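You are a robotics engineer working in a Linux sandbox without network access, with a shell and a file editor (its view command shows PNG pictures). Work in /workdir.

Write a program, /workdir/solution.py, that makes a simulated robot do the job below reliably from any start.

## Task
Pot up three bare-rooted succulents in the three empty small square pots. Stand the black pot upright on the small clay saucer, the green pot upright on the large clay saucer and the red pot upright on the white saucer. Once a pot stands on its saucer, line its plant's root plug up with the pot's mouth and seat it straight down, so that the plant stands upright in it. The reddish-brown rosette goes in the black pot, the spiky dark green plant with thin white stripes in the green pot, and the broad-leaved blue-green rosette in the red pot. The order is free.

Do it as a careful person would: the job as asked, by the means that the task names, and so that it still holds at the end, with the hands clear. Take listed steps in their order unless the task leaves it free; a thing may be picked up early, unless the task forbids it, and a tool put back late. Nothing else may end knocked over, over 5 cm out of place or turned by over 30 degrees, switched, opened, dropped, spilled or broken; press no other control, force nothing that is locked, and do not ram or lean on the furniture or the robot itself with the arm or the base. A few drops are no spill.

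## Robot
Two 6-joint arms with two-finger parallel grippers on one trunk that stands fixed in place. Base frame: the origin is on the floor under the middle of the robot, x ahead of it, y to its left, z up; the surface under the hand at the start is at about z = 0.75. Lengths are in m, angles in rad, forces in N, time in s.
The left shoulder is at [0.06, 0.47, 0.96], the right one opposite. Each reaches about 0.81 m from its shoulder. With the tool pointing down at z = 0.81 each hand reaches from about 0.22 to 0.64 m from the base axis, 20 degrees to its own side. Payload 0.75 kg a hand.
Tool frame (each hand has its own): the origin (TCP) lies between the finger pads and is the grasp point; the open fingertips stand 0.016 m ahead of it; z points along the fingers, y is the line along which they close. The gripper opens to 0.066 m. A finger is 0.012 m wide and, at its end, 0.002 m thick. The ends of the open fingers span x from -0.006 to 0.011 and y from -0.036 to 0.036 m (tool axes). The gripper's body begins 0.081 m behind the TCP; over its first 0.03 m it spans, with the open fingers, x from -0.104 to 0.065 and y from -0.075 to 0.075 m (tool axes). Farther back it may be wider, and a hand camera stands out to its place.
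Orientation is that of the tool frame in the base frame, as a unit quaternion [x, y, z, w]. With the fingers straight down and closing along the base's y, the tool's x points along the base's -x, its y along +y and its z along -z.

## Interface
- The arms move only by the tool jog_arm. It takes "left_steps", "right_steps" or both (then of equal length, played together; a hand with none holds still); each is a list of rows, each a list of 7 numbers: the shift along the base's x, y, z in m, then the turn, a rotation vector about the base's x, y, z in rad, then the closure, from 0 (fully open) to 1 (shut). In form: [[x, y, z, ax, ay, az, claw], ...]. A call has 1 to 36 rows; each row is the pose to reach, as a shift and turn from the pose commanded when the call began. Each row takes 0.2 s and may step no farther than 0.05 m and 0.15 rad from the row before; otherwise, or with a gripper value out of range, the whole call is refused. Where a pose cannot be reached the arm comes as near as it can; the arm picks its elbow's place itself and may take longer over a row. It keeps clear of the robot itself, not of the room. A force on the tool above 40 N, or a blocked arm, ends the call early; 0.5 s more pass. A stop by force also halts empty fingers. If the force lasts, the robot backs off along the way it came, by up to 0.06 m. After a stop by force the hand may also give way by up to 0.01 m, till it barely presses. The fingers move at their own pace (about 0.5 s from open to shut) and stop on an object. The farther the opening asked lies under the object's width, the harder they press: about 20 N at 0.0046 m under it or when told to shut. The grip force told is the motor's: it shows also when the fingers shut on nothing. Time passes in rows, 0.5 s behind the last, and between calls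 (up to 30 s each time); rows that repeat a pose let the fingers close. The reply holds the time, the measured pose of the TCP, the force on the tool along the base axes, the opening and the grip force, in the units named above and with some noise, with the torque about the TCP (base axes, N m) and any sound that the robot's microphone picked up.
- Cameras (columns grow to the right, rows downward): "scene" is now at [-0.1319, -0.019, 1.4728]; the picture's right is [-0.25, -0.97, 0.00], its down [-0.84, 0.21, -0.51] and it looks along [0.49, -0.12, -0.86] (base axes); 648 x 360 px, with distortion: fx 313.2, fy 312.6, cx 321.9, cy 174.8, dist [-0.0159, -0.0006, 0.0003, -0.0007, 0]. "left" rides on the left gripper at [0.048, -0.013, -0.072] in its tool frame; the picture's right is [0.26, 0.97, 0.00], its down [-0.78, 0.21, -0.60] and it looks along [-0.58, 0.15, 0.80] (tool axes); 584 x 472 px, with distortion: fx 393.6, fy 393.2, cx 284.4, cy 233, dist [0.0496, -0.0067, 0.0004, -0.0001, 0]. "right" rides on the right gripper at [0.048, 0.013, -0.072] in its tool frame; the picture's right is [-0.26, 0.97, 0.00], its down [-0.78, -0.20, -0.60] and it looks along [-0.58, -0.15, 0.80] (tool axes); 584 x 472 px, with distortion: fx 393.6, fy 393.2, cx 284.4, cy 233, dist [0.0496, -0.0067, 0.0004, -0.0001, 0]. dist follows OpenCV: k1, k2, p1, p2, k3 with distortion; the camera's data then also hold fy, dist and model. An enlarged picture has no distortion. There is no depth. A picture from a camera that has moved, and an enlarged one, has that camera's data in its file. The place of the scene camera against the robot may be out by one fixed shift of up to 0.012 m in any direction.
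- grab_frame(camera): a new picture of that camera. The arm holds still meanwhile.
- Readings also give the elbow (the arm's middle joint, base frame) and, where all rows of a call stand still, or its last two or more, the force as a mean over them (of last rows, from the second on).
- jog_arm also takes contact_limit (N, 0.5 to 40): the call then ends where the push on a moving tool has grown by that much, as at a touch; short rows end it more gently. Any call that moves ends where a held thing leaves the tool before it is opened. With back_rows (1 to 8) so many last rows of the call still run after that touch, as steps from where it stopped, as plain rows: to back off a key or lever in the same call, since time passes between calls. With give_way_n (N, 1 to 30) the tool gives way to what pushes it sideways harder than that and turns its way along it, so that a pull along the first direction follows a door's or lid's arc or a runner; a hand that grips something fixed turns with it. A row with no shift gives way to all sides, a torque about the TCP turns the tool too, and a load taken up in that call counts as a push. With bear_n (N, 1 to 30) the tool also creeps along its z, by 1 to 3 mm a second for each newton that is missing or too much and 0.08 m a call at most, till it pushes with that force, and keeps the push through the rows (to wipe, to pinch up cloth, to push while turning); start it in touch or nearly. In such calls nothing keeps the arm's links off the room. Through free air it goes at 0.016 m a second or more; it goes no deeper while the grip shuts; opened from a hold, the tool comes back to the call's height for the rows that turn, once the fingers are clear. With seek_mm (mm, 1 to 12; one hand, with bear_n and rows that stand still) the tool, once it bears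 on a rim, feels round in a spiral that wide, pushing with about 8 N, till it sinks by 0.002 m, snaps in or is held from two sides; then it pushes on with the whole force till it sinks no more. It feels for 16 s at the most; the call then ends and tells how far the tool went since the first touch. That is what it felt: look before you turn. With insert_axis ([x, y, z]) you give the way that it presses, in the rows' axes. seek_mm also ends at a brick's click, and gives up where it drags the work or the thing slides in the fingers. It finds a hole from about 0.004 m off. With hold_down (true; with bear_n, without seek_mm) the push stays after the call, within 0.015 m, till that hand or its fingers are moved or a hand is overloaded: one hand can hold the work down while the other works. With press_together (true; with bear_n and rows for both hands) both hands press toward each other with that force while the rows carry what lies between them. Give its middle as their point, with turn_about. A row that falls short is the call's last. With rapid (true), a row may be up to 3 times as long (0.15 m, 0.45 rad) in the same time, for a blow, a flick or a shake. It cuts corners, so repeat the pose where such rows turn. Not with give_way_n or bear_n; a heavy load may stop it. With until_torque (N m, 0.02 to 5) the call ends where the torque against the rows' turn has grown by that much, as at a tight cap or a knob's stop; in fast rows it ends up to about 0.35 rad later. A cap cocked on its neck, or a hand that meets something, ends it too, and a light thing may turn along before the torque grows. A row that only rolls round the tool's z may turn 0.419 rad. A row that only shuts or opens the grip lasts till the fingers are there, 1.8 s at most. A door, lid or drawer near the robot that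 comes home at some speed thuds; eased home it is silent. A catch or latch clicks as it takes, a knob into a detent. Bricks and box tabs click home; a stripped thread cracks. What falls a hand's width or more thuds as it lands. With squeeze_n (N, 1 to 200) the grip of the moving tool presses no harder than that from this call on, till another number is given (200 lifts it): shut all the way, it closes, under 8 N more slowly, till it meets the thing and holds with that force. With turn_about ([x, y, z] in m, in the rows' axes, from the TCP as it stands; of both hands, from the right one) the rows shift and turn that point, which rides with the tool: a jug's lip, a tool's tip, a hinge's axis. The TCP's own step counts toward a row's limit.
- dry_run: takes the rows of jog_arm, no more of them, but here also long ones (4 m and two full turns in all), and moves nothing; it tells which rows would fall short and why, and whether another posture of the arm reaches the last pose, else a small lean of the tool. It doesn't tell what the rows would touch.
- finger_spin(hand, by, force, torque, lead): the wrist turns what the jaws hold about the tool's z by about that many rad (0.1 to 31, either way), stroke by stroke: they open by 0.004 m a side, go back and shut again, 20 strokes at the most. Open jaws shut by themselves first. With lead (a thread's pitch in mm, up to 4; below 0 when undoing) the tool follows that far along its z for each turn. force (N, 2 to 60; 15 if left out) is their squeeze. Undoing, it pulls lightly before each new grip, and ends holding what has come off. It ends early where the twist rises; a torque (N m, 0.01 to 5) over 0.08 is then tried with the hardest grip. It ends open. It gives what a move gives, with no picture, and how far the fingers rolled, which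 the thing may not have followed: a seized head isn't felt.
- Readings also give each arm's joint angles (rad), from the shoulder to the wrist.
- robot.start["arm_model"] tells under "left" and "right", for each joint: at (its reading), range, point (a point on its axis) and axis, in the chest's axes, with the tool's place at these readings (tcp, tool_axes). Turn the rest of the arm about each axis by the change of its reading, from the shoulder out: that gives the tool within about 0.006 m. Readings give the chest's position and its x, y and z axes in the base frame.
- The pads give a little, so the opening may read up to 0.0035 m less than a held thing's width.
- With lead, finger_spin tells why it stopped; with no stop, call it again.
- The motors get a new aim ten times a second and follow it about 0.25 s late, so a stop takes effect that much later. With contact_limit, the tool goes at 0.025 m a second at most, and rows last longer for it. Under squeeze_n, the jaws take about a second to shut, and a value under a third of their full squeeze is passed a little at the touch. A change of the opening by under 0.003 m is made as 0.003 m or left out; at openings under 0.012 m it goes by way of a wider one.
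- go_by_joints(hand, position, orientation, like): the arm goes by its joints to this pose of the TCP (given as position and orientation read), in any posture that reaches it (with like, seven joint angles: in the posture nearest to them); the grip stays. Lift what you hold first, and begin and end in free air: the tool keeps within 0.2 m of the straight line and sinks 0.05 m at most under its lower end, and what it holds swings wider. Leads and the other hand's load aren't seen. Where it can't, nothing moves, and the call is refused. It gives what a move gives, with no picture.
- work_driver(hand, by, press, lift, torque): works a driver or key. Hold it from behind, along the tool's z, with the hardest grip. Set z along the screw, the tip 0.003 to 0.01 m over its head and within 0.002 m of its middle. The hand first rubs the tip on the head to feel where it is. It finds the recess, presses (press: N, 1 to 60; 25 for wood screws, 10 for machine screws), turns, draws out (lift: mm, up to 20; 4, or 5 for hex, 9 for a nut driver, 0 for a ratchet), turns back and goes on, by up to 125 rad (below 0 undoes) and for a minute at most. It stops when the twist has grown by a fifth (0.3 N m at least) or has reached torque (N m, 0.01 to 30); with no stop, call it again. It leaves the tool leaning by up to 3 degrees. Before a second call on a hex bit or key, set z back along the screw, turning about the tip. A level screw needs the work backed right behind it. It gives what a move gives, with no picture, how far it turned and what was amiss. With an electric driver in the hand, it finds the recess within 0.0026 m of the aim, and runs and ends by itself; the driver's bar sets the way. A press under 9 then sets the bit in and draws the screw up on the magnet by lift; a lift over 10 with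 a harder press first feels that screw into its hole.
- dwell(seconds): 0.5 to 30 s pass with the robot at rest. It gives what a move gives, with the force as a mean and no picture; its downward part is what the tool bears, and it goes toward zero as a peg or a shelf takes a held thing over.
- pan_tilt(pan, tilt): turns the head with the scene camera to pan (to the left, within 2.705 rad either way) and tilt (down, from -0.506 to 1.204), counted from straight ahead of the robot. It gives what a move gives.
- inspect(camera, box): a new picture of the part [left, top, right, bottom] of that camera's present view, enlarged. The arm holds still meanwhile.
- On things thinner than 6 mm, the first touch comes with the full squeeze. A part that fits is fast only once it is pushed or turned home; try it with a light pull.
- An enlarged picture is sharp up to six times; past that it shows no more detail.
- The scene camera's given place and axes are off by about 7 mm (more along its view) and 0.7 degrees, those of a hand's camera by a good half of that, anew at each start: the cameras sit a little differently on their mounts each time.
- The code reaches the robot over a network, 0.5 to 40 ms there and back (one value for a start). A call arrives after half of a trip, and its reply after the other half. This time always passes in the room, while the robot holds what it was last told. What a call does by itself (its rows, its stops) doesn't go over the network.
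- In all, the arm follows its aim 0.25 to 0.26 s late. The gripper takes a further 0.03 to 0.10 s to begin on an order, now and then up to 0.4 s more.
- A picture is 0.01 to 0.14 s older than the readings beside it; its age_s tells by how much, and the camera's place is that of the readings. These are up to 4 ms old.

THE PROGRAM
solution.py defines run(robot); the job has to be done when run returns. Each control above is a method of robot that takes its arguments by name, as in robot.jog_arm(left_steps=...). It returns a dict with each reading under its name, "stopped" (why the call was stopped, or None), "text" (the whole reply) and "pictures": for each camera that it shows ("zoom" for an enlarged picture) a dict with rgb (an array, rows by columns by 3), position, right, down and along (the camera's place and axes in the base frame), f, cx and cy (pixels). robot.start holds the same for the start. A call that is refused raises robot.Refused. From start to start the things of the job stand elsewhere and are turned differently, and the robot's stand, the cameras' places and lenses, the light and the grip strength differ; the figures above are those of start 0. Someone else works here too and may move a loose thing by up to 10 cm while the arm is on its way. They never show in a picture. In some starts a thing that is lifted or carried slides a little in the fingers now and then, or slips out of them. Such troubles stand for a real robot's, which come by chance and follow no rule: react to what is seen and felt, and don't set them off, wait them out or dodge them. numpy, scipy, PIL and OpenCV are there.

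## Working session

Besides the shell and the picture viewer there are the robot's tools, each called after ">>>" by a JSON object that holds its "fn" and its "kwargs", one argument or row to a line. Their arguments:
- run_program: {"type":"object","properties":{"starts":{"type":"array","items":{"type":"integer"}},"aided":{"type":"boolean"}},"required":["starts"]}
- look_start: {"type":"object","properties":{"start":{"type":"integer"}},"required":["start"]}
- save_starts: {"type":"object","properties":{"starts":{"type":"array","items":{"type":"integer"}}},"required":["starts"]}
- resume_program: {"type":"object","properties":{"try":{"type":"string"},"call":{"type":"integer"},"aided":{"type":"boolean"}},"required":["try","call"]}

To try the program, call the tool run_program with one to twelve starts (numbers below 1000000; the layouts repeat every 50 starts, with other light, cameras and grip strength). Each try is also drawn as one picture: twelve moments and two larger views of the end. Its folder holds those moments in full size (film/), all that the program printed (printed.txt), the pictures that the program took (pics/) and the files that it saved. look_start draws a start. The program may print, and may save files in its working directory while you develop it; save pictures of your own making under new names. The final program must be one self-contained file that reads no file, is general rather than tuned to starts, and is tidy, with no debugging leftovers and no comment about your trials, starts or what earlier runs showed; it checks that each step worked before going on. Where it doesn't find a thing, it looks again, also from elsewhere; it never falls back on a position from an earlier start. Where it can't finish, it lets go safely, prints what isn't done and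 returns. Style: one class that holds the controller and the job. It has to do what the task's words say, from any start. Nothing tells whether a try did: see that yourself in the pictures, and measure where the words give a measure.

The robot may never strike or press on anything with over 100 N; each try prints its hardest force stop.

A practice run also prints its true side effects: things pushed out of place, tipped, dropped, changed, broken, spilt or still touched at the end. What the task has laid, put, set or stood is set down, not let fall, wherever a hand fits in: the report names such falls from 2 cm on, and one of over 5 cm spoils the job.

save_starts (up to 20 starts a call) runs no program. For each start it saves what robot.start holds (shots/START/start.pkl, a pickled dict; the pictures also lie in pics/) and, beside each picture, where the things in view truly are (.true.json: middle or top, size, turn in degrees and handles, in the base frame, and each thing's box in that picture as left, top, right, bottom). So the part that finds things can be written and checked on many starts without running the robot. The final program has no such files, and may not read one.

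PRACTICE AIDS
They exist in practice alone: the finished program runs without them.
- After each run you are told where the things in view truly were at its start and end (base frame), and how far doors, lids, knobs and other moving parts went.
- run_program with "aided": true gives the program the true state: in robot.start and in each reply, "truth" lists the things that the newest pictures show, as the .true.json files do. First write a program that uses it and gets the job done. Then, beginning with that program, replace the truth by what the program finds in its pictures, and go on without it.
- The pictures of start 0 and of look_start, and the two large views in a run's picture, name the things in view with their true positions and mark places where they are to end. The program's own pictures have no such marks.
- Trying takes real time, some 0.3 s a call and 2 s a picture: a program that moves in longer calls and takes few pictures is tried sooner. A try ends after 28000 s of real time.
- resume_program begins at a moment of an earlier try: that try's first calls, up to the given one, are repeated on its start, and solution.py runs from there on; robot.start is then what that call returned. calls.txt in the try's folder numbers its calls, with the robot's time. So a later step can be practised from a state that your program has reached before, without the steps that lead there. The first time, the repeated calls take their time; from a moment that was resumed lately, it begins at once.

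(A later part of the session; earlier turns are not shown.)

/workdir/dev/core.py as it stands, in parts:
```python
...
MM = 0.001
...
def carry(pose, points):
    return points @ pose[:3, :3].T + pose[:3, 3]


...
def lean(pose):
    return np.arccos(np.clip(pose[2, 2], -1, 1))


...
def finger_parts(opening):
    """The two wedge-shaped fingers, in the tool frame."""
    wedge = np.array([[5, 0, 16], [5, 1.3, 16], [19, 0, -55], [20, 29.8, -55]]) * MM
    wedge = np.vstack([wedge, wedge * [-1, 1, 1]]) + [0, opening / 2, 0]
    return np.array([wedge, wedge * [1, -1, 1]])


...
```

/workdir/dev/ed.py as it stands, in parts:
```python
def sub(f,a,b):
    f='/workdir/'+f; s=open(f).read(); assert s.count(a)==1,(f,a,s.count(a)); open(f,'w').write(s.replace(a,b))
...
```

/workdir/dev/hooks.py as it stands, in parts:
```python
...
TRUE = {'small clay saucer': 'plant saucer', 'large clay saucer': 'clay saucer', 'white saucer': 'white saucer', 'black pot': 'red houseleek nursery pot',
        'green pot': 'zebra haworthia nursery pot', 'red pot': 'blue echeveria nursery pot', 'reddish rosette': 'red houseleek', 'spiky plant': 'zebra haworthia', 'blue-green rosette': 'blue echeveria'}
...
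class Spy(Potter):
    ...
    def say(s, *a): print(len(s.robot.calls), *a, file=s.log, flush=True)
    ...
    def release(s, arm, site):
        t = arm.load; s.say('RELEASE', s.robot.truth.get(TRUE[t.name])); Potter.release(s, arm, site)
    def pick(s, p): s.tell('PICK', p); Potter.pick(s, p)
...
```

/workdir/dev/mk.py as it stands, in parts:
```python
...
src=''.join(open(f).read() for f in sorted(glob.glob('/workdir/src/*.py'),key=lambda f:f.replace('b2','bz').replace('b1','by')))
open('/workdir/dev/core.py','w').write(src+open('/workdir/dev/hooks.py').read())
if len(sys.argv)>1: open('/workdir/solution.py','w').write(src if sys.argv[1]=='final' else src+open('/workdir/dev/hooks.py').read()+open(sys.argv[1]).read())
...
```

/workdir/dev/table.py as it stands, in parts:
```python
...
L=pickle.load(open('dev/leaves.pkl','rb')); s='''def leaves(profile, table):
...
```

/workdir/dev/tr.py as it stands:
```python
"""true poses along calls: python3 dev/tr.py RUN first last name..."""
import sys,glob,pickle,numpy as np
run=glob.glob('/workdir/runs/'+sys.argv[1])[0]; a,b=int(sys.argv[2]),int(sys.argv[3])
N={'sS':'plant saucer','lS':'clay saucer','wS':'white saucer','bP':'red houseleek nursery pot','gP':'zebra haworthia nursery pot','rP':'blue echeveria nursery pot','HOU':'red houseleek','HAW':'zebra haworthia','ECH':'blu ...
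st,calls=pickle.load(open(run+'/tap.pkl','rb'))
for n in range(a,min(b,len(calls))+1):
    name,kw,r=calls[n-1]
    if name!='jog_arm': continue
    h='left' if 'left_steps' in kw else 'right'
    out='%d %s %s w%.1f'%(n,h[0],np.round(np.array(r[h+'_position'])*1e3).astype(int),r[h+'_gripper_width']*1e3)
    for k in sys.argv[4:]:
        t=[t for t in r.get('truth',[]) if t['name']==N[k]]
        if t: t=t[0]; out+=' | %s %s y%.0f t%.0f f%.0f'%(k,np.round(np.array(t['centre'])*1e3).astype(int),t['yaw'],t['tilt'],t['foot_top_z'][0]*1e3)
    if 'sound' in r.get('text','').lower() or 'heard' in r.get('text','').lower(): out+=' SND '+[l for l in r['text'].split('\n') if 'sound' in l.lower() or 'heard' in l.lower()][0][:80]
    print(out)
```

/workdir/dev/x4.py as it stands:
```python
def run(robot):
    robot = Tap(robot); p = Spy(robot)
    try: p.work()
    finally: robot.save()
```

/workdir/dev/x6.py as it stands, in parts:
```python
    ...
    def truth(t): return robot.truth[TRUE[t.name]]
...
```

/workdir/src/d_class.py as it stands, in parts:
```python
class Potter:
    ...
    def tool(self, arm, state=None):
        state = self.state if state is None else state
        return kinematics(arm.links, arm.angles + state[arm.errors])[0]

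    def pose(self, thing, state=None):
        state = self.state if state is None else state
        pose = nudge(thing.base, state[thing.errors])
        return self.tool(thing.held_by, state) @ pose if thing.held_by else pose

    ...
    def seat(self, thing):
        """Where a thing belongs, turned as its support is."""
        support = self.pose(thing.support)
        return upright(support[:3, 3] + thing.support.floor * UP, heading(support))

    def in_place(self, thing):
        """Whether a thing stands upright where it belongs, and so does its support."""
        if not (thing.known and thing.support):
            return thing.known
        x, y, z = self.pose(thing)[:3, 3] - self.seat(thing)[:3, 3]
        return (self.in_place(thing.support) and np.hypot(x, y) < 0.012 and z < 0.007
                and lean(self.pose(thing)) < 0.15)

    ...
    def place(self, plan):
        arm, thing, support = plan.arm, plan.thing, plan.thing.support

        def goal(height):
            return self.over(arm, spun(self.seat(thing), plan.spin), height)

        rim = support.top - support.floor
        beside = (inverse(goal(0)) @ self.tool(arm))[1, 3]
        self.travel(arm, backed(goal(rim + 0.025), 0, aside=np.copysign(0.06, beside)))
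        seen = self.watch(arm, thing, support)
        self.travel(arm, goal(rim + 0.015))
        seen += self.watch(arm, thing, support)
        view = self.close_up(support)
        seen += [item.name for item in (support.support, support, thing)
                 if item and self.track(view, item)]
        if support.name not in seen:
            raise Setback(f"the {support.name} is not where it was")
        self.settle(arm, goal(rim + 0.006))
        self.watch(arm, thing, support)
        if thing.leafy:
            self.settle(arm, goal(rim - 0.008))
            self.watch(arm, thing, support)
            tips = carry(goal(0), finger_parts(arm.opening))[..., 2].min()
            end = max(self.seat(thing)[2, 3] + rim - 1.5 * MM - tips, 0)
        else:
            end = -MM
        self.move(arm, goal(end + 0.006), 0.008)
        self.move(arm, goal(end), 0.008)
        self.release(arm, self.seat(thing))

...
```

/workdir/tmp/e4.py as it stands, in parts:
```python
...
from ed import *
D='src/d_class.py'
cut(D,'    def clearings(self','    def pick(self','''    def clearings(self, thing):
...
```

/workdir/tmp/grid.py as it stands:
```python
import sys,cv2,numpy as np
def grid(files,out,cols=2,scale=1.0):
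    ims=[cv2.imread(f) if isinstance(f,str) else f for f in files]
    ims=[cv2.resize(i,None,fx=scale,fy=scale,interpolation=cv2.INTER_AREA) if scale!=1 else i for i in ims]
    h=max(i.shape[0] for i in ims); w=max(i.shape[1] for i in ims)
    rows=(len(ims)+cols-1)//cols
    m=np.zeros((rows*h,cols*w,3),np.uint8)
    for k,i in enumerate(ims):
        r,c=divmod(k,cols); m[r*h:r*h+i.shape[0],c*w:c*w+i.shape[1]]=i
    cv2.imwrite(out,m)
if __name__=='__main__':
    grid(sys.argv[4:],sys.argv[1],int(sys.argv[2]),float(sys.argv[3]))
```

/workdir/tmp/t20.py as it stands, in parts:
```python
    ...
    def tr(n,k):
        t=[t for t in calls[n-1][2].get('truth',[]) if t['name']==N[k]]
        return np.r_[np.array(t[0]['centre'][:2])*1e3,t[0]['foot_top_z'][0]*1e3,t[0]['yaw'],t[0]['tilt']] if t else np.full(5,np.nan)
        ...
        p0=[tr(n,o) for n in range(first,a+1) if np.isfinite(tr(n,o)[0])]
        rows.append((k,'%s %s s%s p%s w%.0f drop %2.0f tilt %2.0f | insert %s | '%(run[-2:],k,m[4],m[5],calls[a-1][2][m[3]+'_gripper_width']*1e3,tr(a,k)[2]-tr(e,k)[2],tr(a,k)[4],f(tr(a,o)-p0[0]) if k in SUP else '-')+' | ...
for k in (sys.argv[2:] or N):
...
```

```bash
cd /workdir && cat > tmp/e5.py <<'EOF'
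import sys; sys.path.insert(0,'dev')
from ed import *
D='src/d_class.py'
sub(D,"end = max(self.seat(thing)[2, 3] + rim - 1.5 * MM - tips, 0)","end = max(self.seat(thing)[2, 3] + rim + 3 * MM - tips, 0)")
sub(D,"""        return (self.in_place(thing.support) and np.hypot(x, y) < 0.012 and z < 0.007
                and lean(self.pose(thing)) < 0.15)""","""        return (self.in_place(thing.support) and np.hypot(x, y) < 0.3 * thing.support.radius
                and z < 0.007 and lean(self.pose(thing)) < 0.15)""")
sub('dev/hooks.py',"t = arm.load; s.say('RELEASE', s.robot.truth.get(TRUE[t.name])); Potter","t = arm.load; s.say('RELEASE', s.robot.truth.get(TRUE[t.name]), 'estdrop %.1f tips %.1f' % ((s.pose(t)[2, 3]-site[2, 3])*1e3, (carry(s.tool(arm), finger_parts(arm.opening))[..., 2].min()-site[2, 3])*1e3-54.5)); Potter")
sub('tmp/t20.py',"+' end tilt %.0f'%tr(e,k)[4]))","+' end tilt %.0f'%tr(e,k)[4]+' '+[x for x in L[:i] if ' RELEASE' in x][-1].split('}')[-1].replace('None','')[-24:]))")
EOF
python3 tmp/e5.py && python3 dev/mk.py dev/x4.py; python3 dev/lg.py 027_start108 150 345 v | cut -c1-260 | grep -v -e '^[0-9]* [lr]:' | sed -n '1,200p' | grep -n -e ECH | cut -c1-220 | tail -32
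```

```text
14:165 s: ECH 179 0.20 [319.2 493.5 -210.0|-165|t0/14]; ECH 186 0.19 [324.7 488.4 -210.0|-149|t0/14]
15:166 s: ECH 81 0.27 [127.2 433.0 -187.1|-89|t80/14]; ECH 128 0.16 [164.9 513.7 -178.1|-154|t79/14]; ECH 111 0.30 [119.2 429.1 -177.8|106|t77/14]; ECH 108 0.27 [171.1 513.8 -186.4|21|t95/14]; ECH 122 0.18 [165.8 508.6 -
16:167 s: ECH 139 0.19 [178.7 346.7 -188.6|-34|t86/14]; ECH 123 0.17 [129.0 297.6 -187.3|-95|t82/14]; ECH 79 0.15 [145.6 389.6 -181.6|-153|t86/14]; ECH 176 0.15 [185.2 343.2 -186.5|-39|t85/14]; ECH 146 0.20 [185.2 344.2 
18:172 FOUND wS[1.3 -3.3 0|0] lS[0.6 -2.3 0|0] sS[1.1 -1.0 -0.7|0|t1/0] rP[178.9 753.3 -178.3|-12|t70/15] gP[1.5 -3.4 0.1|1] bP[2.3 -0.2 -1.6|-0|t1/0] ECH[156.6 503.2 -185.8|-146|t85/17] HAW[1.1 -2.7 -0.5|1] HOU[2.6 -0.7
33:212 s208: bP 83 0.95 [1.9 -0.4 -0.4|-0|t1/0]; ECH 109 0.37 [61.2 280.2 20.9|100|t79/0]
34:213 s: ECH 182 0.13 [62.4 283.4 20.1|111|t85/0]; ECH 156 0.21 [66.7 285.4 23.7|95|t81/0]
35:214 s: ECH 179 0.24 [234.6 264.1 -3.0|99]; ECH 185 0.20 [216.0 235.0 -3.0|37]
36:215 s: ECH 156 0.74 [0.9 -2.8 0.1|1]; ECH 156 0.74 [0.9 -2.8 0.1|1]
38:215 FOUND wS[1.1 -3.1 -0.1|0] lS[-0.1 -2.1 0.6|0|t1/0] sS[1.6 -0.9 -0.7|0|t1/0] rP[0.6 -3.3 0.1|-0] gP[2.1 -2.2 -0.5|-0|t1/0] bP[1.9 -0.4 -0.4|-0|t1/0] ECH[0.9 -2.8 0.1|1] HAW[1.3 -2.3 -0.5|1] HOU[2.9 -0.7 -1.1|0|t1/0
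45:224 s223: bP 83 0.93 [1.9 -0.4 -0.4|-0|t1/0]; ECH 122 0.73 [0.9 -2.8 0.1|1]
48:225 FOUND wS[1.1 -3.0 -0.1|0] lS[-0.2 -2.1 0.7|0|t1/0] sS[1.5 -0.8 -0.7|0|t1/0] rP[0.6 -3.2 0.1|-0] gP[1.9 -2.1 -0.5|-0|t1/0] bP[1.8 -0.4 -0.4|-0|t1/0] ECH[0.8 -2.7 0.1|1] HAW[2.4 -3.0 -0.8|0|t1/0] HOU[2.8 -0.6 -1.1|0
59:267 s266: bP 83 0.96 [1.9 -0.4 -0.3|-0|t1/0]; ECH 121 0.75 [1.0 -2.7 0.1|1]
62:268 FOUND wS[1.3 -3.1 -0.1|0] lS[-0.4 -2.3 1.2|0|t1/0] sS[1.7 -0.9 -0.7|0|t1/0] rP[0.9 -3.3 0.1|-0] gP[2.8 -2.8 -1.4|0|t1/0] bP[2.0 -0.5 -0.3|-0|t1/0] ECH[1.2 -2.8 0.1|1] HAW[3.1 -2.5 -2.0|-1|t1/0] HOU[2.6 -0.8 -0.4|0
79:305 s300: gP 123 0.98 [3.1 -2.8 -1.4|0|t1/0]; bP 83 0.92 [2.1 -0.4 -0.4|-0|t1/0]; ECH 193 0.09 [-148.9 74.5 -4.2|-85]
80:306 s: ECH 226 0.04 [-148.7 74.5 -4.2|-84]; ECH 227 0.06 [-151.1 76.3 -6.6|-80|t4/0]
81:307 s: ECH 178 0.32 [39.8 -26.2 -0.7|-10]; ECH 184 0.29 [41.0 -26.8 -0.7|4]
82:308 s: ECH 177 0.22 [84.2 342.1 -7.0|14]; ECH 172 0.17 [67.8 307.7 -7.0|-45]
83:309 s: ECH 185 0.32 [130 -70.9 16.4|-49|t80/0]; ECH 150 0.25 [105.8 22.7 23.7|26|t90/0]; ECH 114 0.36 [46.9 40.6 23.1|77|t79/0]; ECH 59 0.44 [88.3 -42.8 13.8|134|t92/0]; ECH 180 0.29 [16.3 -6.5 17.1|101|t67/0]
84:310 s: ECH 168 0.32 [120.3 365.3 17.1|-119|t82/0]; ECH 162 0.38 [151.0 298.0 18.5|122|t71/0]; ECH 115 0.24 [102.7 345.3 25.6|31|t99/0]; ECH 199 0.24 [118.8 363.3 22.3|47|t73/0]; ECH 152 0.35 [140.8 300.4 14.0|139|t69/
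86:313 FOUND wS[2.1 -3.2 0.1|0] lS[-0.1 -2.3 1.2|0|t1/0] sS[1.8 -0.9 -0.7|0|t1/0] rP[2.2 -3.0 -0.7|1|t1/0] gP[3.1 -2.8 -1.4|0|t1/0] bP[2.1 -0.5 -0.4|-0|t1/0] ECH[-312.6 589.4 14.3|-111|t82/0] HAW[3.3 -2.4 -2.0|-1|t1/0] H
87:313 PICK ECH left cost 5.69 side 2 pitch 0.70 rel yaw -49 [0.555, -0.3, 0.804] yaw -162.0 tilt 0 foot 0.757
88:316 BACKOUT ECH left cost 5.69 side 2 pitch 0.70 rel yaw -49 [0.555, -0.3, 0.804] yaw -162.0 tilt 0 foot 0.757
97:325 s: ECH 204 0.00 [-312.6 589.4 14.3|-111|t82/0]; ECH 205 0.04 [-313.0 589.1 13.7|-107|t80/0]
98:326 s: ECH 188 0.24 [24.9 -19.1 -0.6|-47]; ECH 178 0.29 [39.6 -26.3 -0.6|-10]
99:327 s: ECH 179 0.23 [80.3 348.1 -7.0|26]; ECH 170 0.16 [66.1 308.8 -7.0|-47]
100:328 s: ECH 157 0.27 [107.1 23.6 23.1|26|t94/0]; ECH 92 0.37 [91.0 -43.1 13.1|-50|t80/0]; ECH 73 0.50 [88.3 -42.7 13.6|141|t85/0]; ECH 111 0.35 [46.7 40.4 23.3|76|t80/0]; ECH 92 0.27 [11.9 3.1 22.4|130|t85/0]
101:329 s: ECH 151 0.31 [123.3 366.9 17.3|-121|t77/0]; ECH 164 0.32 [140.9 290.8 16.5|113|t69/0]; ECH 129 0.20 [104.1 344.8 25.3|40|t99/0]; ECH 170 0.29 [142.1 299.2 15.0|140|t81/0]; ECH 210 0.26 [119.1 363.5 22.1|47|t73
103:332 FOUND wS[2.1 -3.2 0.1|0] lS[-0.1 -2.3 1.2|0|t1/0] sS[1.8 -0.9 -0.7|0|t1/0] rP[2.2 -3.0 -0.6|1|t1/0] gP[3.1 -2.8 -1.4|0|t1/0] bP[2.1 -0.5 -0.4|-0|t1/0] ECH[-311.6 593.7 24.7|74|t85/0] HAW[3.3 -2.4 -1.9|-1|t1/0] HO
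104:332 PICK ECH left cost 6.49 side 0 pitch 0.70 rel yaw -44 [0.555, -0.3, 0.804] yaw -162.0 tilt 0 foot 0.757
105:335 BACKOUT ECH left cost 6.49 side 0 pitch 0.70 rel yaw -44 [0.555, -0.3, 0.804] yaw -162.0 tilt 0 foot 0.757
114:344 s: ECH 244 0.00 [-311.6 593.7 24.7|74|t85/0]; ECH 223 0.04 [-308.9 596.8 27.0|79|t80/0]
115:345 s: ECH 186 0.28 [25.6 -18.3 -0.6|-45]; ECH 178 0.31 [39.6 -26.3 -0.6|-10]
```

>>> {"fn": "run_program", "kwargs": {
  "starts": [101,108,104,122,127,129,117,105],
  "aided": true
}}

```text
start 101: the program ran to its end; ended at 409 s after 243 calls; force stops 0; side effects: none; picture: runs/028_start101/film.png
truly, at the start (base frame, m): red houseleek nursery pot middle [0.435, 0.073, 0.779], turned 113.0 degrees; pot saucer top [0.491, 0.184, 0.758], turned -14.0 degrees; zebra haworthia nursery pot middle [0.347, -0.112, 0.779], turned -100.0 degrees; clay saucer top [0.51, -0.05, 0.758], turned -90.0 degrees; blue echeveria nursery pot middle [0.417, -0.448, 0.779], turned -150.0 degrees; saucer top [0.521, -0.243, 0.754], turned 94.0 degrees; red houseleek middle [0.5, 0.337, 0.793], turned 133.0 degrees; pot spare top [0.435, 0.073, 0.753], turned 113.0 degrees; zebra haworthia middle [0.352, 0.04, 0.803], turned -104.0 degrees; pot spare top [0.347, -0.112, 0.753], turned -100.0 degrees; blue echeveria middle [0.354, -0.256, 0.797], turned 18.0 degrees; pot red top [0.417, -0.448, 0.753], turned -150.0 degrees; plant saucer middle [0.491, 0.184, 0.76], turned -14.0 degrees; white saucer middle [0.521, -0.243, 0.761], turned 94.0 degrees; clay saucer middle [0.51, -0.05, 0.764], turned -90.0 degrees; metal scoop middle [0.645, 0.25, 0.771], turned 82.0 degrees
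truly, at the end (base frame, m): red houseleek nursery pot middle [0.491, 0.186, 0.787], turned 58.0 degrees; pot saucer top [0.491, 0.184, 0.758], turned -14.0 degrees; zebra haworthia nursery pot middle [0.507, -0.047, 0.787], turned -45.0 degrees; clay saucer top [0.51, -0.05, 0.758], turned -90.0 degrees; blue echeveria nursery pot middle [0.511, -0.252, 0.783], turned -164.0 degrees; saucer top [0.521, -0.243, 0.754], turned 94.0 degrees; red houseleek middle [0.494, 0.186, 0.804], turned 58.0 degrees; pot spare top [0.491, 0.186, 0.761], turned 58.0 degrees; zebra haworthia middle [0.504, -0.048, 0.814], turned -135.0 degrees; pot spare top [0.507, -0.047, 0.761], turned -45.0 degrees; blue echeveria middle [0.514, -0.255, 0.804], turned 15.0 degrees; pot red top [0.511, -0.252, 0.757], turned -164.0 degrees; white saucer middle [0.521, -0.243, 0.761], turned 94.0 degrees; plant saucer middle [0.491, 0.184, 0.76], turned -14.0 degrees; watering jug middle [0.685, 0.535, 0.822], turned 110.0 degrees
truly, parts that move: plant mister trigger turns from 0 (shut) to 20 (open) degrees: -0 at the start, -0 to -0 on the way, -0 at the end

start 108: the program ran to its end; ended at 527 s after 287 calls; force stops 0; side effects: none; picture: runs/028_start108/film.png
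truly, at the start (base frame, m): red houseleek nursery pot middle [0.353, 0.151, 0.779], turned -101.0 degrees; pot saucer top [0.49, 0.248, 0.758], turned -87.0 degrees; zebra haworthia nursery pot middle [0.375, -0.089, 0.779], turned 133.0 degrees; clay saucer top [0.538, -0.012, 0.758], turned -16.0 degrees; blue echeveria nursery pot middle [0.379, -0.39, 0.779], turned -82.0 degrees; saucer top [0.561, -0.305, 0.754], turned -118.0 degrees; red houseleek middle [0.354, 0.306, 0.793], turned -145.0 degrees; pot spare top [0.353, 0.151, 0.753], turned -101.0 degrees; zebra haworthia middle [0.375, 0.05, 0.803], turned 30.0 degrees; pot spare top [0.375, -0.089, 0.753], turned 133.0 degrees; blue echeveria middle [0.353, -0.211, 0.797], turned -43.0 degrees; pot red top [0.379, -0.39, 0.753], turned -82.0 degrees; white saucer middle [0.561, -0.305, 0.761], turned -118.0 degrees; clay saucer middle [0.538, -0.012, 0.764], turned -16.0 degrees; plant saucer middle [0.49, 0.248, 0.76], turned -87.0 degrees; metal scoop middle [0.645, 0.25, 0.771], turned 82.0 degrees
truly, at the end (base frame, m): red houseleek nursery pot middle [0.486, 0.247, 0.787], turned -28.0 degrees; pot saucer top [0.49, 0.248, 0.758], turned -87.0 degrees; zebra haworthia nursery pot middle [0.542, -0.027, 0.787], turned 46.0 degrees; clay saucer top [0.538, -0.012, 0.758], turned -16.0 degrees; blue echeveria nursery pot middle [0.559, -0.304, 0.783], turned -71.0 degrees; saucer top [0.561, -0.305, 0.754], turned -118.0 degrees; red houseleek middle [0.484, 0.247, 0.804], turned -118.0 degrees; pot spare top [0.486, 0.247, 0.761], turned -28.0 degrees; zebra haworthia middle [0.543, -0.03, 0.814], turned -44.0 degrees; pot spare top [0.542, -0.027, 0.761], turned 46.0 degrees; blue echeveria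 middle [0.563, -0.308, 0.804], turned 20.0 degrees; pot red top [0.559, -0.304, 0.757], turned -71.0 degrees; plant saucer middle [0.49, 0.248, 0.76], turned -87.0 degrees; white saucer middle [0.561, -0.305, 0.761], turned -118.0 degrees; watering jug middle [0.685, 0.535, 0.822], turned 110.0 degrees
truly, parts that move: plant mister trigger turns from 0 (shut) to 20 (open) degrees: -0 at the start, -0 to -0 on the way, -0 at the end
Setback: the black pot is not where it should be
Setback: the spiky plant is not where it should be

start 104: the program ran to its end; ended at 388 s after 224 calls; force stops 0; side effects: none; picture: runs/028_start104/film.png
truly, at the start (base frame, m): red houseleek nursery pot middle [0.283, 0.076, 0.779], turned 20.0 degrees; pot saucer top [0.412, 0.138, 0.758], turned -85.0 degrees; zebra haworthia nursery pot middle [0.272, -0.105, 0.779], turned -81.0 degrees; clay saucer top [0.433, -0.07, 0.758], turned 115.0 degrees; blue echeveria nursery pot middle [0.353, -0.452, 0.779], turned -70.0 degrees; saucer top [0.395, -0.288, 0.754], turned -91.0 degrees; red houseleek middle [0.288, 0.31, 0.793], turned 74.0 degrees; pot spare top [0.283, 0.076, 0.753], turned 20.0 degrees; zebra haworthia middle [0.268, -0.018, 0.803], turned -94.0 degrees; blue echeveria middle [0.251, -0.207, 0.797], turned 175.0 degrees; pot red top [0.353, -0.452, 0.753], turned -70.0 degrees; plant saucer middle [0.412, 0.138, 0.76], turned -85.0 degrees; clay saucer middle [0.433, -0.07, 0.764], turned 115.0 degrees; white saucer middle [0.395, -0.288, 0.761], turned -91.0 degrees; metal scoop middle [0.545, 0.2, 0.771], turned 82.0 degrees; potting mix tub middle [0.625, -0.015, 0.785], turned -90.0 degrees
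truly, at the end (base frame, m): red houseleek nursery pot middle [0.411, 0.139, 0.787], turned 48.0 degrees; pot saucer top [0.412, 0.138, 0.758], turned -85.0 degrees; zebra haworthia nursery pot middle [0.428, -0.075, 0.787], turned -135.0 degrees; blue echeveria nursery pot middle [0.394, -0.284, 0.783], turned -61.0 degrees; saucer top [0.395, -0.288, 0.754], turned -91.0 degrees; red houseleek middle [0.413, 0.139, 0.804], turned 48.0 degrees; zebra haworthia middle [0.429, -0.076, 0.814], turned -45.0 degrees; pot spare top [0.428, -0.075, 0.761], turned -135.0 degrees; blue echeveria middle [0.399, -0.287, 0.804], turned 30.0 degrees; pot red top [0.394, -0.284, 0.757], turned -61.0 degrees; white saucer middle [0.395, -0.288, 0.761], turned -91.0 degrees; watering jug middle [0.585, 0.485, 0.822], turned 110.0 degrees; plant saucer middle [0.412, 0.138, 0.76], turned -85.0 degrees; green echeveria middle [0.655, -0.281, 0.801], turned -89.0 degrees; metal scoop middle [0.545, 0.2, 0.771], turned 82.0 degrees; green echeveria nursery pot middle [0.659, -0.279, 0.779], turned -89.0 degrees
truly, parts that move: plant mister trigger turns from 0 (shut) to 20 (open) degrees: -0 at the start, -0 to -0 on the way, -0 at the end

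start 122: the program ran to its end; ended at 428 s after 255 calls; force stops 0; side effects: none; picture: runs/028_start122/film.png
truly, at the start (base frame, m): red houseleek nursery pot middle [0.347, 0.167, 0.779], turned 36.0 degrees; pot saucer top [0.511, 0.288, 0.758], turned 121.0 degrees; zebra haworthia nursery pot middle [0.396, -0.044, 0.779], turned -179.0 degrees; clay saucer top [0.512, -0.029, 0.758], turned -1.0 degrees; blue echeveria nursery pot middle [0.352, -0.299, 0.779], turned -45.0 degrees; saucer top [0.563, -0.266, 0.754], turned 159.0 degrees; red houseleek middle [0.376, 0.372, 0.793], turned 142.0 degrees; pot spare top [0.347, 0.167, 0.753], turned 36.0 degrees; zebra haworthia middle [0.379, 0.052, 0.803], turned -5.0 degrees; pot spare top [0.396, -0.044, 0.753], turned -179.0 degrees; blue echeveria middle [0.358, -0.184, 0.797], turned 70.0 degrees; pot red top [0.352, -0.299, 0.753], turned -45.0 degrees; clay saucer middle [0.512, -0.029, 0.764], turned -1.0 degrees; plant saucer middle [0.511, 0.288, 0.76], turned 121.0 degrees; white saucer middle [0.563, -0.266, 0.761], turned 159.0 degrees; metal scoop middle [0.645, 0.25, 0.771], turned 82.0 degrees
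truly, at the end (base frame, m): red houseleek nursery pot middle [0.511, 0.289, 0.787], turned 69.0 degrees; pot saucer top [0.511, 0.288, 0.758], turned 121.0 degrees; zebra haworthia nursery pot middle [0.516, -0.042, 0.787], turned 121.0 degrees; clay saucer top [0.512, -0.029, 0.758], turned -1.0 degrees; blue echeveria nursery pot middle [0.563, -0.267, 0.783], turned -161.0 degrees; saucer top [0.563, -0.266, 0.754], turned 159.0 degrees; red houseleek middle [0.513, 0.29, 0.804], turned 70.0 degrees; pot spare top [0.511, 0.289, 0.761], turned 69.0 degrees; zebra haworthia middle [0.516, -0.045, 0.814], turned -60.0 degrees; pot spare top [0.516, -0.042, 0.761], turned 121.0 degrees; blue echeveria middle [0.566, -0.27, 0.804], turned 19.0 degrees; pot red top [0.563, -0.267, 0.757], turned -161.0 degrees; plant saucer middle [0.511, 0.288, 0.76], turned 121.0 degrees; white saucer middle [0.563, -0.266, 0.761], turned 159.0 degrees; watering jug middle [0.685, 0.535, 0.822], turned 110.0 degrees
truly, parts that move: plant mister trigger turns from 0 (shut) to 20 (open) degrees: -0 at the start, -0 to -0 on the way, -0 at the end
Setback: the blue-green rosette is not where it should be

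start 127: the program ran to its end; ended at 417 s after 236 calls; force stops 0; side effects: none; picture: runs/028_start127/film.png
truly, at the start (base frame, m): red houseleek nursery pot middle [0.298, 0.211, 0.779], turned 51.0 degrees; pot saucer top [0.402, 0.255, 0.758], turned 94.0 degrees; zebra haworthia nursery pot middle [0.272, -0.024, 0.779], turned -68.0 degrees; clay saucer top [0.42, -0.006, 0.758], turned -94.0 degrees; blue echeveria nursery pot middle [0.261, -0.352, 0.779], turned -56.0 degrees; saucer top [0.463, -0.274, 0.754], turned -123.0 degrees; red houseleek middle [0.362, 0.411, 0.793], turned -33.0 degrees; pot spare top [0.298, 0.211, 0.753], turned 51.0 degrees; zebra haworthia middle [0.28, 0.088, 0.803], turned -49.0 degrees; blue echeveria middle [0.247, -0.159, 0.797], turned -106.0 degrees; pot red top [0.261, -0.352, 0.753], turned -56.0 degrees; clay saucer middle [0.42, -0.006, 0.764], turned -94.0 degrees; plant saucer middle [0.402, 0.255, 0.76], turned 94.0 degrees; metal scoop middle [0.545, 0.3, 0.771], turned 82.0 degrees; potting mix tub middle [0.625, 0.085, 0.785], turned -90.0 degrees; white saucer middle [0.463, -0.274, 0.761], turned -123.0 degrees
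truly, at the end (base frame, m): red houseleek nursery pot middle [0.402, 0.264, 0.787], turned 62.0 degrees; pot saucer top [0.402, 0.255, 0.758], turned 94.0 degrees; zebra haworthia nursery pot middle [0.424, -0.009, 0.787], turned -131.0 degrees; clay saucer top [0.42, -0.006, 0.758], turned -94.0 degrees; blue echeveria nursery pot middle [0.464, -0.273, 0.783], turned -156.0 degrees; saucer top [0.463, -0.274, 0.754], turned -123.0 degrees; red houseleek middle [0.404, 0.265, 0.804], turned 62.0 degrees; pot spare top [0.402, 0.264, 0.761], turned 62.0 degrees; zebra haworthia middle [0.426, -0.009, 0.814], turned 49.0 degrees; pot spare top [0.424, -0.009, 0.761], turned -131.0 degrees; blue echeveria middle [0.46, -0.271, 0.804], turned -157.0 degrees; pot red top [0.464, -0.273, 0.757], turned -156.0 degrees; plant saucer middle [0.402, 0.255, 0.76], turned 94.0 degrees; white saucer middle [0.463, -0.274, 0.761], turned -123.0 degrees; watering jug middle [0.585, 0.585, 0.822], turned 110.0 degrees; metal scoop middle [0.545, 0.3, 0.771], turned 82.0 degrees
truly, parts that move: plant mister trigger turns from 0 (shut) to 20 (open) degrees: -0 at the start, -0 to -0 on the way, -0 at the end

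start 129: the program ran to its end; ended at 416 s after 235 calls; force stops 0; side effects: none; picture: runs/028_start129/film.png
truly, at the start (base frame, m): red houseleek nursery pot middle [0.299, 0.093, 0.779], turned -88.0 degrees; pot saucer top [0.449, 0.16, 0.758], turned 121.0 degrees; zebra haworthia nursery pot middle [0.323, -0.081, 0.779], turned -101.0 degrees; clay saucer top [0.46, -0.05, 0.758], turned -90.0 degrees; blue echeveria nursery pot middle [0.323, -0.328, 0.779], turned 85.0 degrees; saucer top [0.501, -0.307, 0.754], turned -48.0 degrees; red houseleek middle [0.371, 0.284, 0.793], turned -8.0 degrees; pot spare top [0.299, 0.093, 0.753], turned -88.0 degrees; zebra haworthia middle [0.331, 0.009, 0.803], turned 78.0 degrees; pot spare top [0.323, -0.081, 0.753], turned -101.0 degrees; blue echeveria middle [0.315, -0.192, 0.797], turned -128.0 degrees; pot red top [0.323, -0.328, 0.753], turned 85.0 degrees; plant saucer middle [0.449, 0.16, 0.76], turned 121.0 degrees; clay saucer middle [0.46, -0.05, 0.764], turned -90.0 degrees; white saucer middle [0.501, -0.307, 0.761], turned -48.0 degrees
truly, at the end (base frame, m): red houseleek nursery pot middle [0.449, 0.16, 0.787], turned -38.0 degrees; pot saucer top [0.449, 0.16, 0.758], turned 121.0 degrees; zebra haworthia nursery pot middle [0.479, -0.035, 0.781], turned -139.0 degrees; clay saucer top [0.46, -0.05, 0.758], turned -90.0 degrees; blue echeveria nursery pot middle [0.502, -0.306, 0.783], turned 21.0 degrees; saucer top [0.501, -0.307, 0.754], turned -48.0 degrees; red houseleek middle [0.451, 0.16, 0.804], turned 52.0 degrees; pot spare top [0.449, 0.16, 0.761], turned -38.0 degrees; zebra haworthia middle [0.509, -0.012, 0.786], turned 126.0 degrees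; pot spare top [0.458, -0.051, 0.779], turned -139.0 degrees; blue echeveria middle [0.498, -0.303, 0.804], turned -158.0 degrees; pot red top [0.502, -0.306, 0.757], turned 21.0 degrees; white saucer middle [0.501, -0.307, 0.761], turned -48.0 degrees; watering jug middle [0.635, 0.535, 0.822], turned 110.0 degrees; plant saucer middle [0.449, 0.16, 0.76], turned 121.0 degrees; metal scoop middle [0.595, 0.25, 0.771], turned 82.0 degrees
Setback: the blue-green rosette is not where it should be
Not done: the green pot does not stand in the large clay saucer
Not done: the spiky plant does not stand in the green pot

start 117: the program ran to its end; ended at 508 s after 288 calls; force stops 0; side effects: none; picture: runs/028_start117/film.png
truly, at the start (base frame, m): red houseleek nursery pot middle [0.366, 0.202, 0.779], turned -160.0 degrees; pot saucer top [0.42, 0.305, 0.758], turned -9.0 degrees; zebra haworthia nursery pot middle [0.246, -0.043, 0.779], turned 13.0 degrees; clay saucer top [0.452, 0.062, 0.758], turned 90.0 degrees; blue echeveria nursery pot middle [0.259, -0.26, 0.779], turned -120.0 degrees; saucer top [0.435, -0.212, 0.754], turned -12.0 degrees; red houseleek middle [0.272, 0.305, 0.793], turned 25.0 degrees; pot spare top [0.366, 0.202, 0.753], turned -160.0 degrees; zebra haworthia middle [0.306, 0.058, 0.803], turned 52.0 degrees; blue echeveria middle [0.25, -0.151, 0.797], turned -65.0 degrees; pot red top [0.259, -0.26, 0.753], turned -120.0 degrees; white saucer middle [0.435, -0.212, 0.761], turned -12.0 degrees; clay saucer middle [0.452, 0.062, 0.764], turned 90.0 degrees; plant saucer middle [0.42, 0.305, 0.76], turned -9.0 degrees; green echeveria middle [0.655, -0.181, 0.801], turned -89.0 degrees; metal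 scoop middle [0.545, 0.3, 0.771], turned 82.0 degrees
truly, at the end (base frame, m): red houseleek nursery pot middle [0.42, 0.304, 0.787], turned -114.0 degrees; pot saucer top [0.42, 0.305, 0.758], turned -9.0 degrees; zebra haworthia nursery pot middle [0.446, 0.055, 0.787], turned 31.0 degrees; blue echeveria nursery pot middle [0.434, -0.21, 0.783], turned -145.0 degrees; saucer top [0.435, -0.212, 0.754], turned -12.0 degrees; red houseleek middle [0.422, 0.305, 0.804], turned 66.0 degrees; pot spare top [0.42, 0.304, 0.761], turned -114.0 degrees; zebra haworthia middle [0.447, 0.056, 0.814], turned 32.0 degrees; pot spare top [0.446, 0.055, 0.761], turned 31.0 degrees; blue echeveria middle [0.438, -0.212, 0.804], turned 35.0 degrees; pot red top [0.434, -0.21, 0.757], turned -145.0 degrees; plant saucer middle [0.42, 0.305, 0.76], turned -9.0 degrees; watering jug middle [0.585, 0.585, 0.822], turned 110.0 degrees; metal scoop middle [0.545, 0.3, 0.771], turned 82.0 degrees; white saucer middle [0.435, -0.212, 0.761], turned -12.0 degrees; plant mister trigger middle [0.715, 0.361, 0.93], turned to -0.0 degrees (shut 0.0, open 20.0)
truly, parts that move: plant mister trigger turns from 0 (shut) to 20 (open) degrees: -0 at the start, -0 to -0 on the way, -0 at the end
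Setback: the spiky plant is not where it should be
Setback: the spiky plant is not where it should be

start 105: the program ran to its end; ended at 380 s after 231 calls; force stops 0; side effects: none; picture: runs/028_start105/film.png
truly, at the start (base frame, m): red houseleek nursery pot middle [0.248, 0.324, 0.779], turned 62.0 degrees; pot saucer top [0.401, 0.34, 0.758], turned 113.0 degrees; zebra haworthia nursery pot middle [0.273, -0.031, 0.779], turned 88.0 degrees; clay saucer top [0.45, 0.05, 0.758], turned -12.0 degrees; blue echeveria nursery pot middle [0.342, -0.373, 0.779], turned -7.0 degrees; saucer top [0.444, -0.19, 0.754], turned -14.0 degrees; red houseleek middle [0.265, 0.421, 0.793], turned 163.0 degrees; pot spare top [0.248, 0.324, 0.753], turned 62.0 degrees; zebra haworthia middle [0.294, 0.106, 0.803], turned -62.0 degrees; blue echeveria middle [0.272, -0.14, 0.797], turned 6.0 degrees; pot red top [0.342, -0.373, 0.753], turned -7.0 degrees; white saucer middle [0.444, -0.19, 0.761], turned -14.0 degrees; clay saucer middle [0.45, 0.05, 0.764], turned -12.0 degrees; plant saucer middle [0.401, 0.34, 0.76], turned 113.0 degrees; metal scoop middle [0.545, 0.3, 0.771], turned 82.0 degrees; green echeveria middle [0.655, -0.181, 0.801], turned -89.0 degrees
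truly, at the end (base frame, m): red houseleek nursery pot middle [0.398, 0.341, 0.787], turned -20.0 degrees; pot saucer top [0.401, 0.34, 0.758], turned 113.0 degrees; zebra haworthia nursery pot middle [0.452, 0.047, 0.787], turned 139.0 degrees; clay saucer top [0.45, 0.05, 0.758], turned -12.0 degrees; blue echeveria nursery pot middle [0.445, -0.19, 0.783], turned 37.0 degrees; saucer top [0.444, -0.19, 0.754], turned -14.0 degrees; red houseleek middle [0.4, 0.341, 0.804], turned 70.0 degrees; pot spare top [0.398, 0.341, 0.761], turned -20.0 degrees; zebra haworthia middle [0.45, 0.045, 0.814], turned -131.0 degrees; pot spare top [0.452, 0.047, 0.761], turned 139.0 degrees; blue echeveria middle [0.449, -0.192, 0.804], turned 36.0 degrees; pot red top [0.445, -0.19, 0.757], turned 37.0 degrees; plant saucer middle [0.401, 0.34, 0.76], turned 113.0 degrees; watering jug middle [0.585, 0.585, 0.822], turned 110.0 degrees; metal scoop middle [0.545, 0.3, 0.771], turned 82.0 degrees; white saucer middle [0.444, -0.19, 0.761], turned -14.0 degrees
truly, parts that move: plant mister trigger turns from 0 (shut) to 20 (open) degrees: -0 at the start, -0 to -0 on the way, -0 at the end
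```

```bash
cd /workdir && python3 tmp/t20.py '028*' HOU HAW ECH; python3 dev/lg.py 028_start129 0 999 x | grep -e 'PLACED HAW'
```

```text
01 HOU s3 p0.05 w45 drop 21 tilt  2 | insert   0   0   0 |   0   1   0 |   0   0   0 end tilt 0  estdrop 20.9 tips 1.2
04 HOU s3 p0.05 w45 drop 23 tilt  3 | insert   1  -1  -1 |   1   0   1 |   0   0   0 end tilt 0  estdrop 21.8 tips 2.1
05 HOU s3 p0.05 w45 drop 19 tilt  1 | insert   0   0   0 |   0   1   0 |   0   0   0 end tilt 0  estdrop 19.4 tips 1.9
08 HOU s1 p0.05 w44 drop 23 tilt  2 | insert   0   0   0 |   0  -1   0 |   0   0   0 end tilt 0  estdrop 24.0 tips 3.3
17 HOU s3 p0.05 w45 drop 22 tilt  1 | insert   0   0  -1 |   0   0   1 |   0   0   0 end tilt 0  estdrop 21.0 tips 2.7
22 HOU s3 p0.05 w45 drop 24 tilt  2 | insert   0   0   0 |   1   0  -1 |   0   0   0 end tilt 0  estdrop 23.0 tips 3.4
27 HOU s3 p0.05 w43 drop 23 tilt 11 | insert   4  12   3 |  -2  -5  -1 |   0   0   0 end tilt 0  estdrop 23.1 tips 0.2
29 HOU s3 p0.05 w45 drop 23 tilt  1 | insert   0   0   0 |  -1   1   0 |   0   0   0 end tilt 0  estdrop 23.7 tips 2.5
01 HAW s1 p0.60 w41 drop 26 tilt  1 | insert  -2   2   3 |   0   1   0 |   0   0   0 end tilt 0  estdrop 26.9 tips 3.4
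04 HAW s1 p0.45 w41 drop 25 tilt  1 | insert   0  -1  -2 |  -3  -4   1 |   0   0   0 end tilt 0  estdrop 23.3 tips 2.3
05 HAW s1 p0.45 w41 drop 25 tilt  2 | insert   0   0   0 |   4  -4   4 |   0   0   0 end tilt 0  estdrop 28.1 tips 3.9
08 HAW s1 p0.60 w41 drop 22 tilt  5 | insert   0  -1  -1 |  11 -11  14 |  -4  -2  -9 end tilt 0  estdrop 26.8 tips 0.3
17 HAW s3 p0.45 w41 drop 29 tilt  2 | insert   0   0   0 |  -3  -7 -14 |   0   0   0 end tilt 0  estdrop 30.8 tips 3.2
22 HAW s1 p0.45 w41 drop 23 tilt  7 | insert   0   0   0 |  14 -10   3 |  -5  -3 -15 end tilt 0  estdrop 25.6 tips 1.4
27 HAW s3 p0.45 w41 drop 24 tilt  4 | insert   0   0   0 |   5  -3  -1 |   0   0   0 end tilt 0  estdrop 28.2 tips 2.4
29 HAW s3 p0.45 w41 drop 39 tilt  6 | insert   0   0   0 |  22  15  -4 |   0   0   0 end tilt 81  estdrop 21.6 tips 3.3
01 ECH s0 p0.05 w44 drop 19 tilt 12 | insert -12 -13  -1 |   5   3 -10 |   0   0   1 end tilt 0  estdrop 21.6 tips 2.2
04 ECH s0 p0.05 w45 drop 28 tilt  1 | insert   0   0   0 |  -1   2   1 |   0   0   0 end tilt 0  estdrop 25.1 tips 2.0
05 ECH s0 p0.05 w47 drop 24 tilt  2 | insert   0   0   0 |   1  -1   2 |   0   0   0 end tilt 0  estdrop 23.6 tips 2.4
08 ECH s0 p0.05 w44 drop 28 tilt  2 | insert   0   0   0 |   2   1   2 |   0   0   0 end tilt 0  estdrop 26.4 tips 3.8
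17 ECH s0 p0.05 w45 drop 19 tilt 10 | insert   2  -6  -4 |  -2   6   5 |   0   0   0 end tilt 0  estdrop 31.0 tips 2.7
22 ECH s0 p0.05 w46 drop 24 tilt  0 | insert   0   0   0 |   1  -1   0 |   0   0   0 end tilt 0  estdrop 24.8 tips 2.6
27 ECH s2 p0.05 w44 drop 22 tilt  7 | insert  -2   3  -1 |   3  -3   0 |   0   0   0 end tilt 0  estdrop 24.4 tips 2.1
29 ECH s2 p0.05 w44 drop 30 tilt  1 | insert   0   0   0 |   2  -1   1 |   0   0   0 end tilt 0  estdrop 33.2 tips 3.2
219 PLACED HAW right cost 0.74 side 3 pitch 0.45 rel yaw -1 [0.509, 012, 0.786] yaw 126.0 tilt 81 foot 0.746
```

```bash
cd /workdir && python3 dev/tr.py 028_start129 186 219 HAW gP; python3 dev/lg.py 028_start129 196 219 v | cut -c1-200
```

```text
186 r [238  28 899] w65.9 | HAW [331   9 803] y78 t0 f750 | gP [457 -50 787] y-135 t0 f758
188 r [288  17 869] w65.9 | HAW [331   9 803] y78 t0 f750 | gP [457 -50 787] y-135 t0 f758
190 r [291  15 865] w65.9 | HAW [331   9 803] y78 t0 f750 | gP [457 -50 787] y-135 t0 f758
192 r [323   5 796] w65.9 | HAW [331   9 803] y78 t0 f750 | gP [457 -50 787] y-135 t0 f758
193 r [325   8 797] w65.9 | HAW [331   9 803] y78 t0 f750 | gP [457 -50 787] y-135 t0 f758
194 r [324   6 796] w65.9 | HAW [331   9 803] y78 t0 f750 | gP [457 -50 787] y-135 t0 f758
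196 r [325   6 797] w41.0 | HAW [332  10 803] y78 t0 f750 | gP [457 -50 787] y-135 t0 f758
197 r [325   8 810] w41.0 | HAW [332  11 817] y78 t0 f763 | gP [457 -50 787] y-135 t0 f758
199 r [325   7 831] w41.0 | HAW [332  10 838] y78 t0 f784 | gP [457 -50 787] y-135 t0 f758
200 r [413 -18 887] w41.0 | HAW [417  -8 895] y134 t3 f840 | gP [457 -50 787] y-135 t0 f758
202 r [452 -58 888] w41.0 | HAW [456 -47 895] y135 t2 f840 | gP [457 -50 787] y-135 t0 f758
203 r [451 -58 873] w41.0 | HAW [456 -48 880] y135 t3 f825 | gP [457 -50 787] y-135 t0 f758
206 r [452 -60 870] w41.0 | HAW [457 -51 879] y135 t5 f822 | gP [457 -50 787] y-135 t0 f758
207 r [451 -61 866] w41.0 | HAW [456 -51 874] y135 t5 f818 | gP [457 -50 787] y-135 t0 f758
208 r [450 -61 865] w41.0 | HAW [455 -52 873] y135 t5 f816 | gP [457 -50 787] y-135 t0 f758
209 r [451 -59 870] w41.0 | HAW [456 -50 878] y135 t5 f822 | gP [457 -50 787] y-135 t0 f758
211 r [449 -62 861] w41.0 | HAW [454 -52 870] y137 t6 f813 | gP [457 -50 787] y-135 t0 f758
212 r [446 -62 853] w41.0 | HAW [451 -53 862] y137 t5 f806 | gP [457 -50 787] y-135 t0 f758
213 r [449 -61 862] w41.0 | HAW [454 -52 871] y137 t6 f814 | gP [457 -50 787] y-135 t0 f758
214 r [447 -62 855] w41.0 | HAW [452 -52 864] y137 t5 f807 | gP [457 -50 787] y-135 t0 f758
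216 r [448 -60 839] w41.0 | HAW [453 -50 848] y138 t6 f791 | gP [457 -50 787] y-135 t0 f758
217 r [448 -61 833] w41.0 | HAW [453 -51 842] y138 t6 f785 | gP [457 -50 787] y-135 t0 f758
218 r [448 -61 832] w65.9 | HAW [509 -12 786] y126 t81 f746 | gP [479 -35 781] y-139 t85 f753
219 r [419 -96 908] w65.9 | HAW [509 -12 786] y126 t81 f746 | gP [479 -35 781] y-139 t85 f753

196 GRIP 1.0 41.0
198 r: F 40 0.85 ; gP 5 0.00 [0.3 -1.3 -0.2|1]; lS 14 0.69 [-0.5 -0.7 0.4|0|t1/0]; HAW 123 0.70 [-0.5 -3.2 0.9|1|t2/0]; HAW? 125 0.69 [-0.5 -3.2 0.9|1|t3/0]
198 PLACE HAW right cost 0.74 side 3 pitch 0.45 rel yaw -71 [0.332, 0.011, 0.817] yaw 78.0 tilt 0 foot 0.763
201 r: F 38 0.71 ; gP 80 0.85 [-0.3 -0.7 -0.2|0]; lS 20 0.99 [-0.4 -0.6 0.4|0|t1/0]; bP 41 0.88 [1.1 -0.4 -0.5|-1]; sS 68 0.92 [0 -0.5 0.1|0]; HAW 121 0.73 [1.0 -1.5 1.6|0|t0/3]; HAW? 123 0.74 [1.1 -1
204 r: F 37 0.86 ; gP 29 0.69 [0.4 -0.7 0.0|0]; lS 50 0.93 [-0.4 -0.7 0.3|0|t1/0]; bP 24 0.67 [0.9 -0.4 -0.1|-1]; HAW 125 0.43 [-1.7 -1.5 1.2|0|t1/3]; HAW? 130 0.59 [-2.8 -3.7 0.9|1|t7/3]
205 s: lS 156 0.99 [-0.2 -0.8 0.1|0|t1/0]; gP 130 0.92 [0.4 -1.3 0.0|0]; HAW 46 0.14 [-3.2 -4.5 1.1|1|t7/3]
210 r: F 39 0.85 ; gP 25 0.80 [0.3 -1.5 0.1|0]; lS 45 0.93 [0 -0.8 0.0|0|t1/0]; bP 40 0.76 [0.7 -0.4 0.1|-0]; HAW 129 0.49 [0.7 1.8 1.4|0|t1/5]; HAW? 173 0.48 [2.1 2.7 -3.3|-1|t2/5]
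215 r: F 42 0.83 ; gP 41 0.83 [0.8 -0.9 0.1|1]; lS 50 0.95 [0.1 -0.8 -0.2|0|t1/0]; bP 29 0.73 [0.7 -0.5 0.2|-0]; HAW 157 0.53 [4.0 1.4 -2.3|-2|t0/5]; HAW? 158 0.53 [4.9 1.6 -2.6|-2|t1/5]
217 RELEASE [0.453, 051, 0.842] yaw 138.0 tilt 6 foot 0.785
218 GRIP 0 65.9
219 PLACED HAW right cost 0.74 side 3 pitch 0.45 rel yaw -1 [0.509, 012, 0.786] yaw 126.0 tilt 81 foot 0.746
219 SURVEY
```

```bash
cd /workdir && R=runs/028_start129; python3 tmp/grid.py tmp/o.png 3 0.9 $R/v198.jpg $R/v201.jpg $R/v204.jpg $R/v205.jpg $R/v210.jpg $R/v215.jpg
```

```text
(no output)
```

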